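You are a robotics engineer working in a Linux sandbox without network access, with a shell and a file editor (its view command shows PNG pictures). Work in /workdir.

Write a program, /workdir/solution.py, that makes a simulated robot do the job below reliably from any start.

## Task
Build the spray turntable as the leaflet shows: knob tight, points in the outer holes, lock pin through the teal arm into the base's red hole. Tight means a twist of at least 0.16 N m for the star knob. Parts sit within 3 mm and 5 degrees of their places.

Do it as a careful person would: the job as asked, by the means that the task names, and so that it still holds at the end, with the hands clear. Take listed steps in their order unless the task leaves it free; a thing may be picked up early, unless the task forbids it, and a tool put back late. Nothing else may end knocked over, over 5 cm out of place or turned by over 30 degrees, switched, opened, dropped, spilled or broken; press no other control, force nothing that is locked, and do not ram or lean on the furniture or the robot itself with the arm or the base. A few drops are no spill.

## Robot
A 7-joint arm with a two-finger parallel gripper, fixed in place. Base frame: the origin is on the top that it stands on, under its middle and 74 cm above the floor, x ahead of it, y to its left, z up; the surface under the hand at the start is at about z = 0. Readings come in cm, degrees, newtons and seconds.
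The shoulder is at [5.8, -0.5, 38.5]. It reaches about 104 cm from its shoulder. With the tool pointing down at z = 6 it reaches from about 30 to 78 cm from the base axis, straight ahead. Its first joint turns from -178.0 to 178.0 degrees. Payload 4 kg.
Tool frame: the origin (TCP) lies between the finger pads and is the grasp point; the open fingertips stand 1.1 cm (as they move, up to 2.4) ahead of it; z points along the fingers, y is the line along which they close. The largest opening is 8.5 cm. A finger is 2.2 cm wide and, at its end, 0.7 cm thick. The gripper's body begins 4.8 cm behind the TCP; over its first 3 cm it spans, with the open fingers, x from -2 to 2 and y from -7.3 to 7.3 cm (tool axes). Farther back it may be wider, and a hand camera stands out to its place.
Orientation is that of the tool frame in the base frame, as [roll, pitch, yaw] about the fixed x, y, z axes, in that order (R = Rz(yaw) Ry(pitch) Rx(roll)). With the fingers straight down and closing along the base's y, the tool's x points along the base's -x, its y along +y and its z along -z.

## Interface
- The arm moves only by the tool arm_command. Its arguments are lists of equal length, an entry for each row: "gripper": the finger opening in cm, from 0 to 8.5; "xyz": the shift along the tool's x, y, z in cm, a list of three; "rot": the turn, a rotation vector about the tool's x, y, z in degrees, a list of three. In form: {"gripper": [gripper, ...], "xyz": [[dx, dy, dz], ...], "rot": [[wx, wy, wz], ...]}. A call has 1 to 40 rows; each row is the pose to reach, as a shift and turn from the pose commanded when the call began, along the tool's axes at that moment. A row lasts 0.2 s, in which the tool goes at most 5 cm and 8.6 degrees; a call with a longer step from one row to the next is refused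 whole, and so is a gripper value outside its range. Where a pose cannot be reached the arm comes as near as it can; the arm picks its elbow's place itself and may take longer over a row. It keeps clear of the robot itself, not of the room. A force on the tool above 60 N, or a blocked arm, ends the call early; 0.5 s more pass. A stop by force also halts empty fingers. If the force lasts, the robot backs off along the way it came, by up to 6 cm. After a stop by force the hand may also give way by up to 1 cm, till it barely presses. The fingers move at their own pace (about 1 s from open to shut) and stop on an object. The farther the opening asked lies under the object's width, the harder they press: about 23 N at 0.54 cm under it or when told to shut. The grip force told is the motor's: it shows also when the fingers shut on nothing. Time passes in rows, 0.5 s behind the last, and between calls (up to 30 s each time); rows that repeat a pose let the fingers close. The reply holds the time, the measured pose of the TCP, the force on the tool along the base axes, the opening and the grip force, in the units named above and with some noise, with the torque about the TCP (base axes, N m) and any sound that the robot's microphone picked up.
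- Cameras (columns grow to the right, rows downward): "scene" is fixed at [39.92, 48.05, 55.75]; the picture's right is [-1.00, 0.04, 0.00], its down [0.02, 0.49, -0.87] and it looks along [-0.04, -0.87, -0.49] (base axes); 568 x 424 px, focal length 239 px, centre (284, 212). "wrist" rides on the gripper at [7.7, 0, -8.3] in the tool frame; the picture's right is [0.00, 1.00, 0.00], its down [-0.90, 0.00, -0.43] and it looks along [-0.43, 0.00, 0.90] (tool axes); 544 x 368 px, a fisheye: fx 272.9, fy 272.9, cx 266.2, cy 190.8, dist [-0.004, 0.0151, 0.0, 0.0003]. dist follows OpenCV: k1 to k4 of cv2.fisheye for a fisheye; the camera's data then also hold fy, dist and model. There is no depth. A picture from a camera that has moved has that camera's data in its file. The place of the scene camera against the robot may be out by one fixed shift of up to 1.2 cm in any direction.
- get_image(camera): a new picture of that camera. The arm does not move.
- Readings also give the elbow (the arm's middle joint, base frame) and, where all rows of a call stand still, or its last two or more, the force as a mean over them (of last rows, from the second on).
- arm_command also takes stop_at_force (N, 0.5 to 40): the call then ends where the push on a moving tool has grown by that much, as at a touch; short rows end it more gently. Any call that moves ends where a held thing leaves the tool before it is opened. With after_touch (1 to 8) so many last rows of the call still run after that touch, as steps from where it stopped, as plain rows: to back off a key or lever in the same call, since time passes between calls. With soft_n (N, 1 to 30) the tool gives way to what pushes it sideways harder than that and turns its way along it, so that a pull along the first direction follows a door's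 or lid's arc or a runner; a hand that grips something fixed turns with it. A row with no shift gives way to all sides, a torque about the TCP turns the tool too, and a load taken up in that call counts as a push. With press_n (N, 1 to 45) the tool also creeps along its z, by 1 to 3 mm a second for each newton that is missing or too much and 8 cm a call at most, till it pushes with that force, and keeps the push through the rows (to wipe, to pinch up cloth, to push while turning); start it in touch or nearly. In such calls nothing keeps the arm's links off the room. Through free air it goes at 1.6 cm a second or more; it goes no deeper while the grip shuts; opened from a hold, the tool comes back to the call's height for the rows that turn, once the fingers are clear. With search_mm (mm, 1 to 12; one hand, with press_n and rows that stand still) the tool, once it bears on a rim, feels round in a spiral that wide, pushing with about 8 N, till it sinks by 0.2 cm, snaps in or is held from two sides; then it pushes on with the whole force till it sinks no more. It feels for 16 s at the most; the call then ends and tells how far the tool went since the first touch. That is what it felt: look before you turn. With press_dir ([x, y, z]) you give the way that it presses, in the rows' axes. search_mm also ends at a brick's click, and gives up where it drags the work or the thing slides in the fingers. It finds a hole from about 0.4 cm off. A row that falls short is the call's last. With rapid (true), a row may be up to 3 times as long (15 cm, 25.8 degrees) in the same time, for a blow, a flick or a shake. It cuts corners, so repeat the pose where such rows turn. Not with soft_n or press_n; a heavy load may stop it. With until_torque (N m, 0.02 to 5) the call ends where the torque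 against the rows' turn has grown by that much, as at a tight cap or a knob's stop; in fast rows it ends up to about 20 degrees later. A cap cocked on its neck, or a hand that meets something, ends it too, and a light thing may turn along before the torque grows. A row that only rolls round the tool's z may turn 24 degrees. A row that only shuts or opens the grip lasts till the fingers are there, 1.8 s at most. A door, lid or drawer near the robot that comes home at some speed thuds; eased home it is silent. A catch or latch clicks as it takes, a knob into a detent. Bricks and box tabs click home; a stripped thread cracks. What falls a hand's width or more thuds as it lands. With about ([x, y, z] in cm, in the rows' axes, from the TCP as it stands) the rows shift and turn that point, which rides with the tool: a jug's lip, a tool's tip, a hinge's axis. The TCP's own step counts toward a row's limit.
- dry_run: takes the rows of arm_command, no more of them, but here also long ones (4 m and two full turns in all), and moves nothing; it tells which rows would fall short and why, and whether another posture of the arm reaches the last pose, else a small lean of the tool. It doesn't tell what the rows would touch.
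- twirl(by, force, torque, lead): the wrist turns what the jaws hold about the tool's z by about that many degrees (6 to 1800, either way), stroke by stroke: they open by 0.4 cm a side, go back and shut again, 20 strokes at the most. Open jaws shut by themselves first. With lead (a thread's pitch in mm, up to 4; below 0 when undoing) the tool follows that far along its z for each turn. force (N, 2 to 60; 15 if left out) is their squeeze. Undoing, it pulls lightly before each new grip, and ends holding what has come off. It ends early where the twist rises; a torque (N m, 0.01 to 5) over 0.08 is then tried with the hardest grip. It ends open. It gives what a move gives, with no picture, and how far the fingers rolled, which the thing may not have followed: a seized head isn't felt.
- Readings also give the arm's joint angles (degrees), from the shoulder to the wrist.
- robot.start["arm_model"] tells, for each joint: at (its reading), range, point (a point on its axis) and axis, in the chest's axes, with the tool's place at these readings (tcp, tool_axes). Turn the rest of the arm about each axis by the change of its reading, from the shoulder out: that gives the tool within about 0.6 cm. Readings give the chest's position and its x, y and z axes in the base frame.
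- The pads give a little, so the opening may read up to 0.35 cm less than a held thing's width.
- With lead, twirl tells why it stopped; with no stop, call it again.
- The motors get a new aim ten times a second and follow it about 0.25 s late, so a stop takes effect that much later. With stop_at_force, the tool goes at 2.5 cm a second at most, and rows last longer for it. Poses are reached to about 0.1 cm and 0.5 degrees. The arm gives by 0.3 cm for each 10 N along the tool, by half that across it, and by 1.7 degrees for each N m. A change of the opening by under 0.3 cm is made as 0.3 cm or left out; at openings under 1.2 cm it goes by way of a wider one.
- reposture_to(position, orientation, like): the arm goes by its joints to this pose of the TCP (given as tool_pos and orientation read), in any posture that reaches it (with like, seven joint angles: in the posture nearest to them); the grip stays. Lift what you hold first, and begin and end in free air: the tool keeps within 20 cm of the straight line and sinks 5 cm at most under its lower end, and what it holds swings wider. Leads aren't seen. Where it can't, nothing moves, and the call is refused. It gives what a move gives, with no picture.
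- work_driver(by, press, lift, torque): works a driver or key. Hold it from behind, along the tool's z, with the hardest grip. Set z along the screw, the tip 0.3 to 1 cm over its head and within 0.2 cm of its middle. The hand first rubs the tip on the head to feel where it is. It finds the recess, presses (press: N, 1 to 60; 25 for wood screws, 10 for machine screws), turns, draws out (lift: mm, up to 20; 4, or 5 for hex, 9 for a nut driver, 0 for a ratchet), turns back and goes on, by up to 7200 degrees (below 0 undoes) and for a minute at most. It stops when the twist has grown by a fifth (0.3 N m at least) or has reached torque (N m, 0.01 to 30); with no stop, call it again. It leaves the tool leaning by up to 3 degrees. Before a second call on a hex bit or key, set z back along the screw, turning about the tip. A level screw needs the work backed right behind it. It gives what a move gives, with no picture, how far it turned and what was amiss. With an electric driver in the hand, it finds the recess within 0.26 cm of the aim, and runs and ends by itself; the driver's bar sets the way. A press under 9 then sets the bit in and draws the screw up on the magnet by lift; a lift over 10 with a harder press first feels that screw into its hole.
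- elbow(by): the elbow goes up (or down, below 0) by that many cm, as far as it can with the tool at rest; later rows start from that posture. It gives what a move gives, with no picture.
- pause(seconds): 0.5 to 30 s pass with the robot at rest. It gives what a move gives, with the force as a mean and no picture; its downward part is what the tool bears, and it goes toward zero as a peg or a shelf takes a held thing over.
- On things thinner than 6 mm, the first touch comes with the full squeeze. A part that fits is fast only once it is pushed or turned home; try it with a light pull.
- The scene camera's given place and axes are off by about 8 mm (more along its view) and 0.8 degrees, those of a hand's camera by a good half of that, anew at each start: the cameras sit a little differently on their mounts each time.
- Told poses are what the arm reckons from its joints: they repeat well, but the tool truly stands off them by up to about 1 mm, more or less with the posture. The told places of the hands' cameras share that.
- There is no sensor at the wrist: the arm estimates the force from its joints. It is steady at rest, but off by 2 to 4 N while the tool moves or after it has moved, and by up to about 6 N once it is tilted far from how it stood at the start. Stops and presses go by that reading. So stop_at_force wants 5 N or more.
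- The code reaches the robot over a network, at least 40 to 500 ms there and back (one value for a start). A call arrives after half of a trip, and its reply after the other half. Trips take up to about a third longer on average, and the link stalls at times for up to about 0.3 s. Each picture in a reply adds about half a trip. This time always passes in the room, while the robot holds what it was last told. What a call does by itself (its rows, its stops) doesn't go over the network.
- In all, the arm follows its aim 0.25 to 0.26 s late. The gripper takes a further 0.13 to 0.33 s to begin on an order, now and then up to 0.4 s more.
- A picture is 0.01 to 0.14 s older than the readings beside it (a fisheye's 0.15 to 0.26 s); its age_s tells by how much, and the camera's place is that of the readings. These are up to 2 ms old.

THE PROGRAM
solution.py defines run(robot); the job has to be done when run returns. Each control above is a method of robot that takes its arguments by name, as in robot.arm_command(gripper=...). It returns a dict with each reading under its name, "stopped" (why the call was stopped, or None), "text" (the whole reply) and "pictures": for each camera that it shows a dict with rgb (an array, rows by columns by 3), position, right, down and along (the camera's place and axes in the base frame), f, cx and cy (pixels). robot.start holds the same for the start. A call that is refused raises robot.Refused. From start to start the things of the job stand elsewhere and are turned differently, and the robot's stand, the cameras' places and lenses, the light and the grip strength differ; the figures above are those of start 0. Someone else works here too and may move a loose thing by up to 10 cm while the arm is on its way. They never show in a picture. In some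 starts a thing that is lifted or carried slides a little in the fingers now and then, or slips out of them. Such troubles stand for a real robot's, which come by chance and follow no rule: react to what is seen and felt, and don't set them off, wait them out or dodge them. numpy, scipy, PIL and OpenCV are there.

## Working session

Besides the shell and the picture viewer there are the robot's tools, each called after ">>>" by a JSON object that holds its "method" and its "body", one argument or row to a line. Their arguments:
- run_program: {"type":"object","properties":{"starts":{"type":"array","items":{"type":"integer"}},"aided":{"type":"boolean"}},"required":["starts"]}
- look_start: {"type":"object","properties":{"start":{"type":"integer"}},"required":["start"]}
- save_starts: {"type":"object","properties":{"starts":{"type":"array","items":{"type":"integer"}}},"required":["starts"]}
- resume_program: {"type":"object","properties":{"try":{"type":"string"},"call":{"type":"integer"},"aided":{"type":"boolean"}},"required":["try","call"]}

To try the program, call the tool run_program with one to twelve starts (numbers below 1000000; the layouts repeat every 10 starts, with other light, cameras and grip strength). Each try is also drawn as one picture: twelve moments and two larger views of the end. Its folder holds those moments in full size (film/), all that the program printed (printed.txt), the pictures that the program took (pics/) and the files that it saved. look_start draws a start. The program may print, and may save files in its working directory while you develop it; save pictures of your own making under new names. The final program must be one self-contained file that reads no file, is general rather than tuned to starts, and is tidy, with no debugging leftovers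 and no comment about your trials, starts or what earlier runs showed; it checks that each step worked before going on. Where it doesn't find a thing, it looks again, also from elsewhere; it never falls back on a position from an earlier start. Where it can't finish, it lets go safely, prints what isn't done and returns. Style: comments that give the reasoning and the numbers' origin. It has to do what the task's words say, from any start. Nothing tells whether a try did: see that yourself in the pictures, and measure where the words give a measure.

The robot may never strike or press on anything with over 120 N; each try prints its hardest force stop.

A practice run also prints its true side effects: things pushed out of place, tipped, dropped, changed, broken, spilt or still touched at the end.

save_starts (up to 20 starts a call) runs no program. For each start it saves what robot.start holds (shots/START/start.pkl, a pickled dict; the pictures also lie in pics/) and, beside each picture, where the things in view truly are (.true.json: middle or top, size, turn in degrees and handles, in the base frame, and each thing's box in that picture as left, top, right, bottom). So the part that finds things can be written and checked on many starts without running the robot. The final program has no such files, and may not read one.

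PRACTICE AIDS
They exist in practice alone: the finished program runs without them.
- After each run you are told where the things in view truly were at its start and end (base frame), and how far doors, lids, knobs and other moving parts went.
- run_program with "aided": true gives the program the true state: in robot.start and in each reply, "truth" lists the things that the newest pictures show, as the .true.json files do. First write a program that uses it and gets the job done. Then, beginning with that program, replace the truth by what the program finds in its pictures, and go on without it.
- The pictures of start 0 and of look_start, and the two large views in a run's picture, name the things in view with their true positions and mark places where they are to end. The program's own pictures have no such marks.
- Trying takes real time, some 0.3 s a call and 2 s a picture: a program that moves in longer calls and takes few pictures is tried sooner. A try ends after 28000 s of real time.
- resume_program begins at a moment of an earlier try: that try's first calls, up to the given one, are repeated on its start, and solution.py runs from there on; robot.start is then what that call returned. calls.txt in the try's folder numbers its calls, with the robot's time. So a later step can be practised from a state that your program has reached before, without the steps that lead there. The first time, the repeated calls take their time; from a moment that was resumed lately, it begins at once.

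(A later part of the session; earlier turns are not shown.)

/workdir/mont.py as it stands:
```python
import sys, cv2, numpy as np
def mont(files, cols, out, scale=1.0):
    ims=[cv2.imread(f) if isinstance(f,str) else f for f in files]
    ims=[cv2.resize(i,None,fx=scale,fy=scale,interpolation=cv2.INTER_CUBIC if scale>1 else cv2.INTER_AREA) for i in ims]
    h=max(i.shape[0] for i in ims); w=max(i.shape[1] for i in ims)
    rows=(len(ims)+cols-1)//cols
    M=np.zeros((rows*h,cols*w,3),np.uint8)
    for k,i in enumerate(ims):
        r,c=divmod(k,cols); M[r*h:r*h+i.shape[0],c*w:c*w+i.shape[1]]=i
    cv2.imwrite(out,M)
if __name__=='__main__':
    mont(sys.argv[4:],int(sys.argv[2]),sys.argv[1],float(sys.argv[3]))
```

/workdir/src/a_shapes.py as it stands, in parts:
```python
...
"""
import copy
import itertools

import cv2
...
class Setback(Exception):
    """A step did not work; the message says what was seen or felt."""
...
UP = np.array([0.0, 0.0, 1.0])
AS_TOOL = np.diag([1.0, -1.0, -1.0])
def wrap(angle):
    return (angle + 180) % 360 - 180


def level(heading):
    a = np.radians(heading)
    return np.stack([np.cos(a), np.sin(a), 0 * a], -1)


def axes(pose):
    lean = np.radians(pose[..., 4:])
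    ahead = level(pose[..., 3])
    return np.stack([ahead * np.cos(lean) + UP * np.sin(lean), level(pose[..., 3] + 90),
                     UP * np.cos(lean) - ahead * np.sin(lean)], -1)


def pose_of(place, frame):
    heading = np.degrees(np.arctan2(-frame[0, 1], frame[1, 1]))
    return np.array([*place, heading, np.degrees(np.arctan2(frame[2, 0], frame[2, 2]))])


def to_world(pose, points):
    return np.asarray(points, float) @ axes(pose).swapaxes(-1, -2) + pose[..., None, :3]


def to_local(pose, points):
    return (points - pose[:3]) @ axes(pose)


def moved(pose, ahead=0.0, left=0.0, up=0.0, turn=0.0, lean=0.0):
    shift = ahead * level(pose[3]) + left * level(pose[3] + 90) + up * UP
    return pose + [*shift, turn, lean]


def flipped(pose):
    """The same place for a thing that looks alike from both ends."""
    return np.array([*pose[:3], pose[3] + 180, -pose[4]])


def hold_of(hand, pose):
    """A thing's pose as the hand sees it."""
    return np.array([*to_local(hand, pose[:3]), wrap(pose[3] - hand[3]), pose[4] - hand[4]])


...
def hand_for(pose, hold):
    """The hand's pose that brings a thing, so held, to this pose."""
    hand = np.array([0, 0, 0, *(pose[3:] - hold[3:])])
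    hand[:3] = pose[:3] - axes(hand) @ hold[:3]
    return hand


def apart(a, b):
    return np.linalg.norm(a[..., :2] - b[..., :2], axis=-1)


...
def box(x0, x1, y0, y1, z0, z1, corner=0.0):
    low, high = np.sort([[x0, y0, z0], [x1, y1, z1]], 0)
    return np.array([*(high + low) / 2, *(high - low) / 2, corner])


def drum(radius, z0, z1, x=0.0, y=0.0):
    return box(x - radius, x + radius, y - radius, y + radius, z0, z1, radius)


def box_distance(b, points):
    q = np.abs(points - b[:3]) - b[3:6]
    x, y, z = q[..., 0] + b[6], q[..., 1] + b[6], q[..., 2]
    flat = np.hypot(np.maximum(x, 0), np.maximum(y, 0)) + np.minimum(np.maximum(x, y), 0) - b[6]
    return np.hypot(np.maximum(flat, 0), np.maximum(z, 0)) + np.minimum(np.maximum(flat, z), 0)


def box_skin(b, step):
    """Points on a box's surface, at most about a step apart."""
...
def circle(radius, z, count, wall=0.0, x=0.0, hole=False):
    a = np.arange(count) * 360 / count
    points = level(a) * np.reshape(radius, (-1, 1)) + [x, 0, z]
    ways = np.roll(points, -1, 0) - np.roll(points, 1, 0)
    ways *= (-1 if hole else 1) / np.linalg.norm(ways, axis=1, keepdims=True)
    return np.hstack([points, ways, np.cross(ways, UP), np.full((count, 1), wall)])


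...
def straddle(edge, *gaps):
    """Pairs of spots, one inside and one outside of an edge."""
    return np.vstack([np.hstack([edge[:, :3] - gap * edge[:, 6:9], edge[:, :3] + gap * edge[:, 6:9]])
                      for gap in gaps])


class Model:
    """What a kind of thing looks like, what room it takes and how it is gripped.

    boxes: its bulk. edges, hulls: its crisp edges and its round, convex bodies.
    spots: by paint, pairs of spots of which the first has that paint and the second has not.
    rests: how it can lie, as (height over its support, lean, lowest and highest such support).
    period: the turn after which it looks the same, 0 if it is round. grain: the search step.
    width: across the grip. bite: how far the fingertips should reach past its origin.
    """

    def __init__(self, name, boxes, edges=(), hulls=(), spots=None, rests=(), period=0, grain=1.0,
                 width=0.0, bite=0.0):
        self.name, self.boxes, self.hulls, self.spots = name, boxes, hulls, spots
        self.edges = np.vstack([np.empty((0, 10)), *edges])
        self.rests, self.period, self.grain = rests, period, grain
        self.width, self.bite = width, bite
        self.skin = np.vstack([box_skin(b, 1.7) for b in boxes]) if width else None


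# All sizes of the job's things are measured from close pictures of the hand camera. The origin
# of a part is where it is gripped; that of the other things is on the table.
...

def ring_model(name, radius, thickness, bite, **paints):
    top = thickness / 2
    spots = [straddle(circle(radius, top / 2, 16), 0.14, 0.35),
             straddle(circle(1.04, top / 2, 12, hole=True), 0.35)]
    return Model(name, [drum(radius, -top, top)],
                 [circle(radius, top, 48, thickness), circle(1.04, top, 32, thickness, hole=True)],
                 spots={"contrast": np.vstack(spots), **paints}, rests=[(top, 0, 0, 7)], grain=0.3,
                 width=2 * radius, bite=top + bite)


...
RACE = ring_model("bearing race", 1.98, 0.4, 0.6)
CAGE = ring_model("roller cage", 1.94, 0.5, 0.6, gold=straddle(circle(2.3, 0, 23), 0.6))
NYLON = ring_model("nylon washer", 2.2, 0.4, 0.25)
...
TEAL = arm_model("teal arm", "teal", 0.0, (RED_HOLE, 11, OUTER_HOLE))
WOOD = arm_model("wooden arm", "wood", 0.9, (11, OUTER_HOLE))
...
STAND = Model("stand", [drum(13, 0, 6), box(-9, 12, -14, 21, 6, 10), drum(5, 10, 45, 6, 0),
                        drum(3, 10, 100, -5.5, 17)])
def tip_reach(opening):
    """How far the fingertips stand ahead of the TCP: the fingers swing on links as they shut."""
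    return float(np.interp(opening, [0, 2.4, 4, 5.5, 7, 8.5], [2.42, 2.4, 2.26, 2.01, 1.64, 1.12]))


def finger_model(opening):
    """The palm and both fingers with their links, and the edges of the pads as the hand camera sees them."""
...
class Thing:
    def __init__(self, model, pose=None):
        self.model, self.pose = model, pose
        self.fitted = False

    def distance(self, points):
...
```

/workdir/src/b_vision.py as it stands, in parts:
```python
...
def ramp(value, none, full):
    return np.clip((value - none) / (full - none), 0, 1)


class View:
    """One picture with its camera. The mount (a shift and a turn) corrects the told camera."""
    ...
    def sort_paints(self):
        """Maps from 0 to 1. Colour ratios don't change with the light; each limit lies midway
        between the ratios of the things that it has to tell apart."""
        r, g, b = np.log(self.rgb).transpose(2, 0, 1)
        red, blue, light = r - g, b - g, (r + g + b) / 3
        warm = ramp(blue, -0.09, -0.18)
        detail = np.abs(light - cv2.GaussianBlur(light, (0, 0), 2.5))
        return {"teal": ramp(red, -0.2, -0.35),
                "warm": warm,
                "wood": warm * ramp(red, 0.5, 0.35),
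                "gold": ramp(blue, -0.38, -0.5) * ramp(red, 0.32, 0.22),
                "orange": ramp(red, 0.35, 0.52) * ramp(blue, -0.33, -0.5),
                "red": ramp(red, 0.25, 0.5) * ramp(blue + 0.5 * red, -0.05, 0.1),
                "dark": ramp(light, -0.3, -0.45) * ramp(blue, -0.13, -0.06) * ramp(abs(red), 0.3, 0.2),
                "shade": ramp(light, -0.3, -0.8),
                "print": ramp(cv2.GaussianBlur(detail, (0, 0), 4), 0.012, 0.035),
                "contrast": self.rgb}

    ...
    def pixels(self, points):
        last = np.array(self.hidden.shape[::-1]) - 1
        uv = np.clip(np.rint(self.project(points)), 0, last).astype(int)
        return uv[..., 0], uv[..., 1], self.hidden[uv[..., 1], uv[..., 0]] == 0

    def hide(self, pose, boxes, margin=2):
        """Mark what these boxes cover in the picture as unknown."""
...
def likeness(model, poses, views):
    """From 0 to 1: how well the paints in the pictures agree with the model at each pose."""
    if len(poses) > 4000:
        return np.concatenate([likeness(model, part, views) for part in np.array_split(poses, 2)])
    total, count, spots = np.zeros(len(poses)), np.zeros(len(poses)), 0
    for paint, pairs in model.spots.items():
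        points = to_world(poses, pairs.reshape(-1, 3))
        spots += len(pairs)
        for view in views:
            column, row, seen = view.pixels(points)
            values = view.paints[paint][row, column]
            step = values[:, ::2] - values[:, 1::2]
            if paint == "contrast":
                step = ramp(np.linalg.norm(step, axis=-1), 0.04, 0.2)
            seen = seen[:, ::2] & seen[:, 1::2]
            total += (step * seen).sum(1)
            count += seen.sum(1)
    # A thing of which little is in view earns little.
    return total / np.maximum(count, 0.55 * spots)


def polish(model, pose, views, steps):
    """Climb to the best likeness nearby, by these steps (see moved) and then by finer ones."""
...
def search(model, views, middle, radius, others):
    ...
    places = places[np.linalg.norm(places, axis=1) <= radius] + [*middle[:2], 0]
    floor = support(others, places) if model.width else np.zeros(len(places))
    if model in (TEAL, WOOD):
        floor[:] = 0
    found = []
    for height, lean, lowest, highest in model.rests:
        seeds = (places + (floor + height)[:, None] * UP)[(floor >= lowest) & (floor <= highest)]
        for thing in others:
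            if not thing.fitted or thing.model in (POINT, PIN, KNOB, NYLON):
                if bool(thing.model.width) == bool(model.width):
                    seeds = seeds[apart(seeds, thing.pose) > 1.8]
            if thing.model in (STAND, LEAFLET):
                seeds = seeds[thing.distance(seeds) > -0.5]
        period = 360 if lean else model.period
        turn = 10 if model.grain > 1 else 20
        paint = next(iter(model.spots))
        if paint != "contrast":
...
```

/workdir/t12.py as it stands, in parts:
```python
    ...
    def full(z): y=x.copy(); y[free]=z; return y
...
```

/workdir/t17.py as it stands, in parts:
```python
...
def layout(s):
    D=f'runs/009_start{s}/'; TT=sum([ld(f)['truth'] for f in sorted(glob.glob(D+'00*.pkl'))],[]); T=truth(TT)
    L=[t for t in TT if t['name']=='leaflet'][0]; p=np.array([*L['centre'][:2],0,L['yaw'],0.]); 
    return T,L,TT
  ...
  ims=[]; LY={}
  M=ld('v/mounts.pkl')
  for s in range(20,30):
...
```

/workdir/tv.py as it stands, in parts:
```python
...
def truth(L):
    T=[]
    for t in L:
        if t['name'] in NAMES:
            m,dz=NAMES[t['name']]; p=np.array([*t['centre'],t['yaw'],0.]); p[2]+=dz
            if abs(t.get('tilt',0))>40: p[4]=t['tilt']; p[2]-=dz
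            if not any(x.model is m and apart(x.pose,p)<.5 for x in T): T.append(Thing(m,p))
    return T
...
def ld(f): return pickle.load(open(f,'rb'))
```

```bash
cd /workdir && cat > src/c_ways.py <<'E'
# ---------------------------------------------------------------------------------------------
# Ways for the hand.

SHOULDER = np.array([6.0, 0.0, 38.5])
UPPER_ARM, FOREARM, WRIST = 42.08, 31.43, 30.95   # from the robot's arm model
CARRY = 9.5                                       # clears the stud and all loose things by over 1 cm
SPARE = 1.3                                       # the jaws open this much wider than the part


def bearing(points):
    return np.degrees(np.arctan2(points[..., 1], points[..., 0] - SHOULDER[0]))


def posture(hands):
    """The seven joint angles, roughly, with the elbow straight up."""
    wrist = hands[..., :3] + WRIST * axes(hands)[..., 2]
    span = np.linalg.norm(wrist - SHOULDER, axis=-1)

    def corner(a, b, opposite):
        return np.degrees(np.arccos(np.clip((a ** 2 + b ** 2 - opposite ** 2) / (2 * a * b), -1, 1)))

    swing = bearing(wrist)
    roll = wrap(hands[..., 3] - swing)
    shoulder = np.degrees(np.arccos((wrist[..., 2] - SHOULDER[2]) / span)) - corner(UPPER_ARM, span, FOREARM)
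    elbow = 180 - corner(UPPER_ARM, FOREARM, span)
    bend = 180 - shoulder - elbow - hands[..., 4] * np.cos(np.radians(roll))
    return np.stack([swing, shoulder, 0 * span, elbow, 0 * span, bend, roll], -1)


def strain(hands):
    """A cost that favours an upright hand and joints in mid range; infinite near their ends."""
    swing, _, _, elbow, _, bend, roll = np.moveaxis(np.abs(posture(hands)), -1, 0)
    fine = (elbow > 24) & (elbow < 142.5) & (bend < 110) & (roll < 150) & (swing < 170)
    cost = np.abs(hands[..., 4]) + hands[..., 4] ** 2 / 50 + roll ** 2 / 1000
    return np.where(fine, cost + np.maximum(34 - elbow, 0) + np.maximum(elbow - 137, 0), np.inf)


def sweep(way, step=3.0):
    """Poses along a list of waypoints. They swing about the first joint, so the wrist never
    winds up. A step of 3 cm and 7 degrees is well within what a row may do."""
    way = np.array(way)
    side = bearing(way)
    polar = np.stack([apart(way, SHOULDER), side, way[:, 2], wrap(way[:, 3] - side), way[:, 4]], 1)
    rows = [polar[:1]]
    for a, b in zip(polar, polar[1:]):
        out, swing, rise, roll, lean = b - a
        length = np.linalg.norm([out, rise, np.radians(swing) * max(a[0], b[0])])
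        count = int(max(length / step, np.hypot(swing + roll, lean) / 7)) + 1
        rows.append(np.linspace(a, b, count + 1)[1:])
    out, side, z, roll, lean = np.vstack(rows).T
    return np.column_stack([SHOULDER[:2] + out[:, None] * level(side)[:, :2], z, side + roll, lean])


def at_height(pose, z):
    return np.array([*pose[:2], z, *pose[3:]])


# Above the palm: the camera's housing, the wrist and the module on it.
WRIST_SKIN = np.vstack([box_skin(b, 2.5) for b in (
    box(3.8, 10.5, -2.2, 2.2, 7, 12), drum(4.7, 14, 35), drum(5, 14, 24, x=4))])


@functools.lru_cache
def hand_skin(opening):
    return np.vstack([finger_model(opening).skin, WRIST_SKIN])


def load_skin(thing, hold):
    return to_world(hold, thing.model.skin)


class Seat:
    """A part's place: at this height, so far along the thing that takes it, turned so against it
    (None: any way). The part's lower end enters at the mouth; it may fall the last drop cm."""

    def __init__(self, anchor, height, mouth, drop=0.0, along=0.0, turn=None):
        self.anchor, self.height, self.mouth = anchor, height, mouth
        self.drop, self.along, self.turn = drop, along, turn

    def pose(self, heading):
        """The seated part's pose, as near to this heading as it may be."""
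        pose = at_height(moved(self.anchor.pose, self.along), self.height)
        if self.turn is None:
            pose[3:] = heading, 0
        else:
            pose[3] += self.turn
            pose = pose if abs(wrap(pose[3] - heading)) <= 90 else flipped(pose)
        return pose

    def poses(self):
        headings = range(0, 360, 15) if self.turn is None else self.anchor.pose[3] + self.turn + np.array([0, 180])
        return np.array([self.pose(heading) for heading in headings])


class Bench:
    """All things of the work place, as far as they are known, and the ways between them."""

    def __init__(self):
        self.things = [Thing(STAND, np.zeros(5))]

    def add(self, model):
        self.things.append(Thing(model))
        return self.things[-1]

    def known(self, *but):
        return [thing for thing in self.things if thing.pose is not None and thing not in but]

    def gaps(self, hands, skin, but=None):
        """For each pose, the skin's distance from the table and from each box, up to 2 cm."""
        points = to_world(hands, skin)
        gaps = [np.minimum(points[..., 2].min(1), 2)]
        for thing in self.known(but):
            boxes = np.array(thing.model.boxes)
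            size = np.linalg.norm(np.abs(boxes[:, :3]) + boxes[:, 3:6], axis=1).max() + 2
            near = np.linalg.norm(points - thing.pose[:3], axis=-1) < size
            local, which = to_local(thing.pose, points[near]), np.nonzero(near)[0]
            for b in boxes:
                gap = np.full(len(hands), 2.0)
                distance = box_distance(b, local)
                np.minimum.at(gap, which[distance < 2], distance[distance < 2])
                gaps.append(gap - 0.5 * (thing.model is STAND))
        return np.stack(gaps, 1)

    def passable(self, way, opening, thing, hold, margin):
        """The hand and its load keep the margin all the way, unless the way ends nearer than that."""
        hands = sweep(way, 1.5)
        if np.isinf(strain(hands[2:])).any():
            return False
        for skin in [hand_skin(opening)] + ([] if hold is None else [load_skin(thing, hold)]):
            gaps = self.gaps(hands, skin, thing)
            if (gaps < np.minimum(gaps[[0, -1]].min(0) - 0.05, margin)).any():
                return False
        return True

    def way_up(self, hand, opening, thing, hold):
        """From low down to carrying height; from under the stand's plate it leads sideways first."""
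        skin = hand_skin(opening) if hold is None else np.vstack([hand_skin(opening), load_skin(thing, hold)])
        lowest = to_world(hand, skin)[:, 2].min()
        top = moved(hand, up=max(CARRY - lowest, 0))
        ways = [[hand, top]]
        if hold is not None and lowest < 0.5:
            ways += [[hand, moved(hand, up=0.5), moved(hand, *shift, 0.5), moved(top, *shift)]
                     for length in (3, 6, 9, 12) for shift in length * level(np.arange(0, 360, 45))[:, :2]]
        return next((way for way in ways if self.passable(way, opening, thing, hold, 0.6)), None)

    def routes(self, start, goal, opening, thing, hold, hub):
        """Lists of waypoints from start to goal, the lowest first, if need be by way of the hub.
        The last but one is above the goal, at carrying height."""
        out = self.way_up(start, opening, thing, hold)
        back = out and self.way_up(goal, opening, thing, hold)
        if not back:
            return
        a, b = out[-1], back[-1]
        middle = [np.array([*hub[:3], bearing(hub), lean]) for lean in (a[4], b[4])]
        for rise in (0, 3, 8, 16):
            z = max(a[2], b[2]) + rise
            for vias in ([], [np.array([*a[:3], *b[3:]])], [np.array([*b[:3], *a[3:]])], middle):
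                way = [a] + [at_height(pose, z) for pose in (a, *vias, b)] + [b]
                if self.passable(way, opening, None if hold is None else thing, hold, 1.3):
                    yield out[:-1] + way + back[-2::-1]

    def grips(self, thing):
        """The grips that have room, the best first, as (hand, hold)."""
        model, pose = thing.model, thing.pose
        lying, bar = abs(pose[4]) > 45, model in (TEAL, WOOD)
        poses = [pose, flipped(pose)] if lying or bar else [[*pose[:3], h, 0] for h in range(0, 360, 15)]
        # An arm is best gripped just clear of its notch, with the camera over its bore. It still
        # stays level when it is gripped 13 cm from its middle.
        offsets = [(x, abs(abs(x) - 4) * 2 + 15 * (x < 0)) for x in (4, 6, 8, 10.5, 13, -4, -6, -8, -10.5, -13)]
        options = []
        for pose, lean in itertools.product(np.array(poses), range(-40, 86 if lying else 46, 5)):
            # A leaning pad reaches lowest with one corner, so the part goes towards that corner.
            aside = -0.45 * np.clip(lean / 20, -1, 1)
            for (offset, cost), share, shift in itertools.product(
                    offsets if bar else [(0, 0)], (1, 0.65, 0.35, 0.12), {aside, aside * (not lying)}):
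                spot = np.array([shift, 0, model.bite * share - tip_reach(model.width), 0, pose[4] - lean])
                hand = hand_for(moved(pose, -offset), spot)
                if share * model.bite > 0.08 and -50 < -spot[4] < 86 or lying and abs(lean) < 30:
                    options.append((cost + 25 * (1 - share) + lying * spot[4] ** 2 / 50, hand, hold_of(hand, pose)))
        costs, hands, holds = map(np.array, zip(*options))
        costs += strain(hands)
        order = [k for k in np.argsort(costs) if np.isfinite(costs[k])]
        for batch in np.array_split(order, len(order) // 150 + 1):
            if len(batch):
                tight = self.tightness(hands[batch], model, thing)
                for k in batch[np.argsort(costs[batch] + tight)][:np.isfinite(tight).sum()]:
                    yield hands[k], holds[k]

    def tightness(self, hands, model, but):
        """A cost for want of room beside the jaws, open and shut; infinite where they would touch."""
        skin = np.vstack([hand_skin(model.width), hand_skin(model.width + SPARE)])
        fine = self.gaps(hands, skin, but).min(1) > 0.07
        cost = np.full(len(hands), np.inf)
        if fine.any():
            # Raised a little, the fingertips no longer count what lies just under them.
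            cost[fine] = 25 * np.maximum(0.8 - self.gaps(hands[fine] + [0, 0, 0.5, 0, 0], skin, but).min(1), 0)
        return cost

    def landings(self, thing, hold, seats):
        """Where the hand can let go of its load, the best first, as (hand, seat, the load's fall)."""
        options = [(hand_for(moved(pose, up=fall), hold), seat, fall) for seat in seats for pose in seat.poses()
                   for fall in np.arange(0, seat.drop + 0.01, 0.15)]
        hands = np.array([option[0] for option in options])
        costs = strain(hands) + [30 * option[2] for option in options]
        fine = np.isfinite(costs)
        if fine.any():
            costs[fine] += self.tightness(hands[fine], thing.model, thing)
        return [options[k] for k in np.argsort(costs) if np.isfinite(costs[k])]


E
cat > src/d_arm.py <<'E'
# ---------------------------------------------------------------------------------------------
# The robot.

class Arm:
    def __init__(self, robot):
        self.robot, self.reading, self.jaws = robot, robot.start, 8.5

    @property
    def tool(self):
        return Rotation.from_euler("xyz", self.reading["orientation"], degrees=True)

    @property
    def pose(self):
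        return pose_of(self.reading["tool_pos"], self.tool.as_matrix() @ AS_TOOL)

    @property
    def opening(self):
        return self.reading["opening"]

    def call(self, control, **arguments):
        try:
            self.reading = control(**arguments)
        except self.robot.Refused as refusal:
            raise Setback(f"the robot refused a move ({refusal})") from None
        return self.reading["stopped"]

    def rows(self, hands):
        back = self.tool.inv()
        turns = back * Rotation.from_matrix(axes(hands) @ AS_TOOL)
        return {"gripper": [self.jaws] * len(hands),
                "xyz": back.apply(hands[:, :3] - self.reading["tool_pos"]).tolist(),
                "rot": turns.as_rotvec(degrees=True).tolist()}

    def reaches(self, way):
        hands = sweep([self.pose, *way])
        hands = hands[np.linspace(0, len(hands) - 1, min(len(hands), 40)).round().astype(int)]
        try:
            return "would fall short" not in self.robot.dry_run(**self.rows(hands))["text"]
        except self.robot.Refused:
            return False

    def move(self, *way, touch=None):
        """Go along the waypoints. With touch, go slowly, stop at that force and tell whether it came."""
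        hands = sweep([self.pose, *way], 0.5 if touch else 3.0)[1:]
        # Two rows at rest let the arm, which follows 0.25 s late, arrive before it is read.
        hands = np.vstack([hands, hands[-1], hands[-1]])
        # With 24 rows at most, a call stays under half a turn.
        for part in np.array_split(hands, (len(hands) + 23) // 24):
            stop = self.call(self.robot.arm_command, **self.rows(part), **({"stop_at_force": touch} if touch else {}))
            if stop and touch and "force" in stop:
                return True
            if stop:
                raise Setback(stop)
            if np.linalg.norm(self.pose[:3] - part[-1, :3]) > 1.5:
                raise Setback("the arm fell short of its way")
        return False

    def reposture(self, hand):
        """Go to a pose in free air, with the elbow straight up."""
        orientation = Rotation.from_matrix(axes(hand) @ AS_TOOL).as_euler("xyz", degrees=True)
        stop = self.call(self.robot.reposture_to, position=hand[:3].tolist(), orientation=orientation.tolist(),
                         like=posture(hand).tolist())
        if stop:
            raise Setback(stop)

    def set_jaws(self, opening):
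        self.jaws = opening
        self.call(self.robot.arm_command, gripper=[opening], xyz=[[0, 0, 0]], rot=[[0, 0, 0]])

    def feel_in(self, force):
        """Press down and feel round for the hole."""
        still = [[0, 0, 0]] * 5
        self.call(self.robot.arm_command, gripper=[self.jaws] * 5, xyz=still, rot=still, press_n=force,
                  search_mm=3, press_dir=self.tool.inv().apply(-UP).tolist())

    def picture(self, camera="wrist"):
        return self.robot.get_image(camera=camera)["pictures"][camera]


E
python - <<'E'
import re
p='/workdir/src/a_shapes.py'; s=open(p).read()
s=s.replace("import copy\nimport itertools","import copy\nimport functools\nimport itertools")
s=s.replace('''    rests: how it can lie,''','''    warm: whether a ring's face is of brass; the outline alone doesn't tell the rings apart.
    rests: how it can lie,''')
s=s.replace('''                 width=0.0, bite=0.0):
        self.name, self.boxes, self.hulls, self.spots = name, boxes, hulls, spots''','''                 width=0.0, bite=0.0, warm=None):
        self.name, self.boxes, self.hulls, self.spots, self.warm = name, boxes, hulls, spots, warm''')
s=s.replace("def ring_model(name, radius, thickness, bite, **paints):","def ring_model(name, radius, thickness, bite, warm=False):")
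s=s.replace('''spots={"contrast": np.vstack(spots), **paints}, rests=[(top, 0, 0, 7)], grain=0.3,
                 width=2 * radius, bite=top + bite)''','''spots={"contrast": np.vstack(spots)}, rests=[(top, 0, 0, 7)], grain=0.3,
                 width=2 * radius, bite=top + bite, warm=warm)''')
s=s.replace("0.5, 0.6, gold=straddle(circle(2.3, 0, 23), 0.6))","0.5, 0.6, warm=True)")
s=s.replace('''        self.model, self.pose = model, pose
        self.fitted = False
''','''        self.model, self.pose = model, pose
        self.seat = None   # set once it is built in
''')
open(p,'w').write(s)
p='/workdir/src/b_vision.py'; s=open(p).read()
s=s.replace('''                "gold": ramp(blue, -0.38, -0.5) * ramp(red, 0.32, 0.22),\n''','')
s=s.replace('''    # A thing of which little is in view earns little.
''','''    if model.warm is not None:
        face = to_world(poses, circle(1.5, 0.2, 17)[:, :3])
        warmth, looks = 0, 1e-9
        for view in views:
            column, row, seen = view.pixels(face)
            warmth, looks = warmth + (view.paints["warm"][row, column] * seen).sum(1), looks + seen.sum(1)
        total *= 1 - 0.6 * np.abs(ramp(warmth / looks, 0.3, 0.6) - model.warm)
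    # A thing of which little is in view earns little.
''')
s=s.replace("if not thing.fitted or thing.model","if not thing.seat or thing.model")
open(p,'w').write(s)
E
cat > t18.py <<'E'
exec(open('tv.py').read())
M=ld('v/mounts.pkl')
face=circle(1.5,.2,17)[:,:3]
for s in range(20,30):
    D=f'runs/009_start{s}/'; T=truth(sum([ld(f)['truth'] for f in glob.glob(D+'00*.pkl')],[]))
    R=[ld(f) for f in sorted(glob.glob(D+'00[12345]*.pkl'))]; V=[View(r['pictures']['wrist'],M[s]) for r in R]
    for v,r in zip(V,R): v.hide(v.hand,finger_model(r['state']['opening']).boxes)
    out=[]
    for t in sorted([t for t in T if t.model in (RACE,CAGE,NYLON)],key=lambda t:t.model.name):
        o=t.model.name[:6]
        for W in (V[:3],V[3:4]):
            sc=[polish(m,t.pose,W,(.2,.2,0,0,0)) for m in (RACE,CAGE,NYLON)]; p=sc[(RACE,CAGE,NYLON).index(t.model)][1]
            w=[v.paints['warm'][v.pixels(to_world(p,face))[1::-1]].mean() for v in W if v.pixels(p[None,:3])[2][0]]
            o+=' w%.2f '%np.mean(w)+'/'.join('%.0f'%(100*x[0]) for x in sc)
        out.append(o)
    print(s,' | '.join(out))
E
python t18.py
```

```text
20 bearin w0.00 99/40/86 w0.00 94/38/89 | bearin w0.00 99/40/81 w0.00 92/37/81 | nylon  w0.00 92/34/100 wnan 0/0/0 | roller w1.00 33/86/27 w0.66 38/97/39
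21 bearin w0.00 100/40/93 w0.10 92/36/87 | bearin w0.00 99/40/83 w0.15 93/37/93 | nylon  w0.00 96/37/100 w0.00 89/34/100 | roller w1.00 34/84/30 wnan 22/32/27
22 bearin w0.00 99/39/90 w0.00 98/39/88 | bearin w0.00 98/39/86 w0.00 100/40/98 | nylon  w0.00 93/35/100 w0.00 82/30/100 | roller w1.00 31/79/26 wnan 28/46/33
23 bearin w0.04 99/39/94 w0.00 93/37/92 | bearin w0.00 99/40/92 w0.00 100/40/100 | nylon  w0.00 93/36/100 wnan 25/10/25 | roller w1.00 36/90/31 wnan 27/55/20
24 bearin w0.00 99/40/91 w0.00 98/39/87 | bearin w0.00 95/38/79 w0.00 100/40/94 | nylon  w0.00 93/36/100 w0.00 96/38/100 | roller w0.96 31/78/24 w0.73 39/100/38
25 bearin w0.00 100/40/98 w0.00 97/38/89 | bearin w0.00 99/40/90 w0.09 95/38/93 | nylon  w0.00 94/36/100 w0.00 99/40/95 | roller w1.00 32/80/31 wnan 0/0/6
26 bearin w0.00 97/39/86 w0.08 94/37/87 | bearin w0.08 95/38/76 wnan 73/79/69 | nylon  w0.00 94/35/100 w0.00 87/33/100 | roller w0.99 30/75/26 wnan 15/35/21
27 bearin w0.00 100/40/90 w0.00 96/37/90 | bearin w0.05 100/40/80 w0.00 98/38/88 | nylon  w0.00 91/34/99 wnan 0/0/17 | roller w0.97 35/90/32 w0.78 39/97/36
28 bearin w0.00 100/40/97 w0.01 96/39/85 | bearin w0.02 100/40/95 w0.00 97/39/88 | nylon  w0.00 95/37/100 wnan 15/0/22 | roller w1.00 34/85/30 wnan 40/84/32
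29 bearin w0.00 96/38/83 w0.00 97/38/90 | bearin w0.00 99/39/84 w0.00 98/39/90 | nylon  w0.00 93/36/100 wnan 25/10/23 | roller w1.00 29/75/28 w0.72 37/92/35
numpy/_core/fromnumeric.py:3860: RuntimeWarning: Mean of empty slice.
  return _methods._mean(a, axis=axis, dtype=dtype,
numpy/_core/_methods.py:144: RuntimeWarning: invalid value encountered in scalar divide
  ret = ret.dtype.type(ret / rcount)
```

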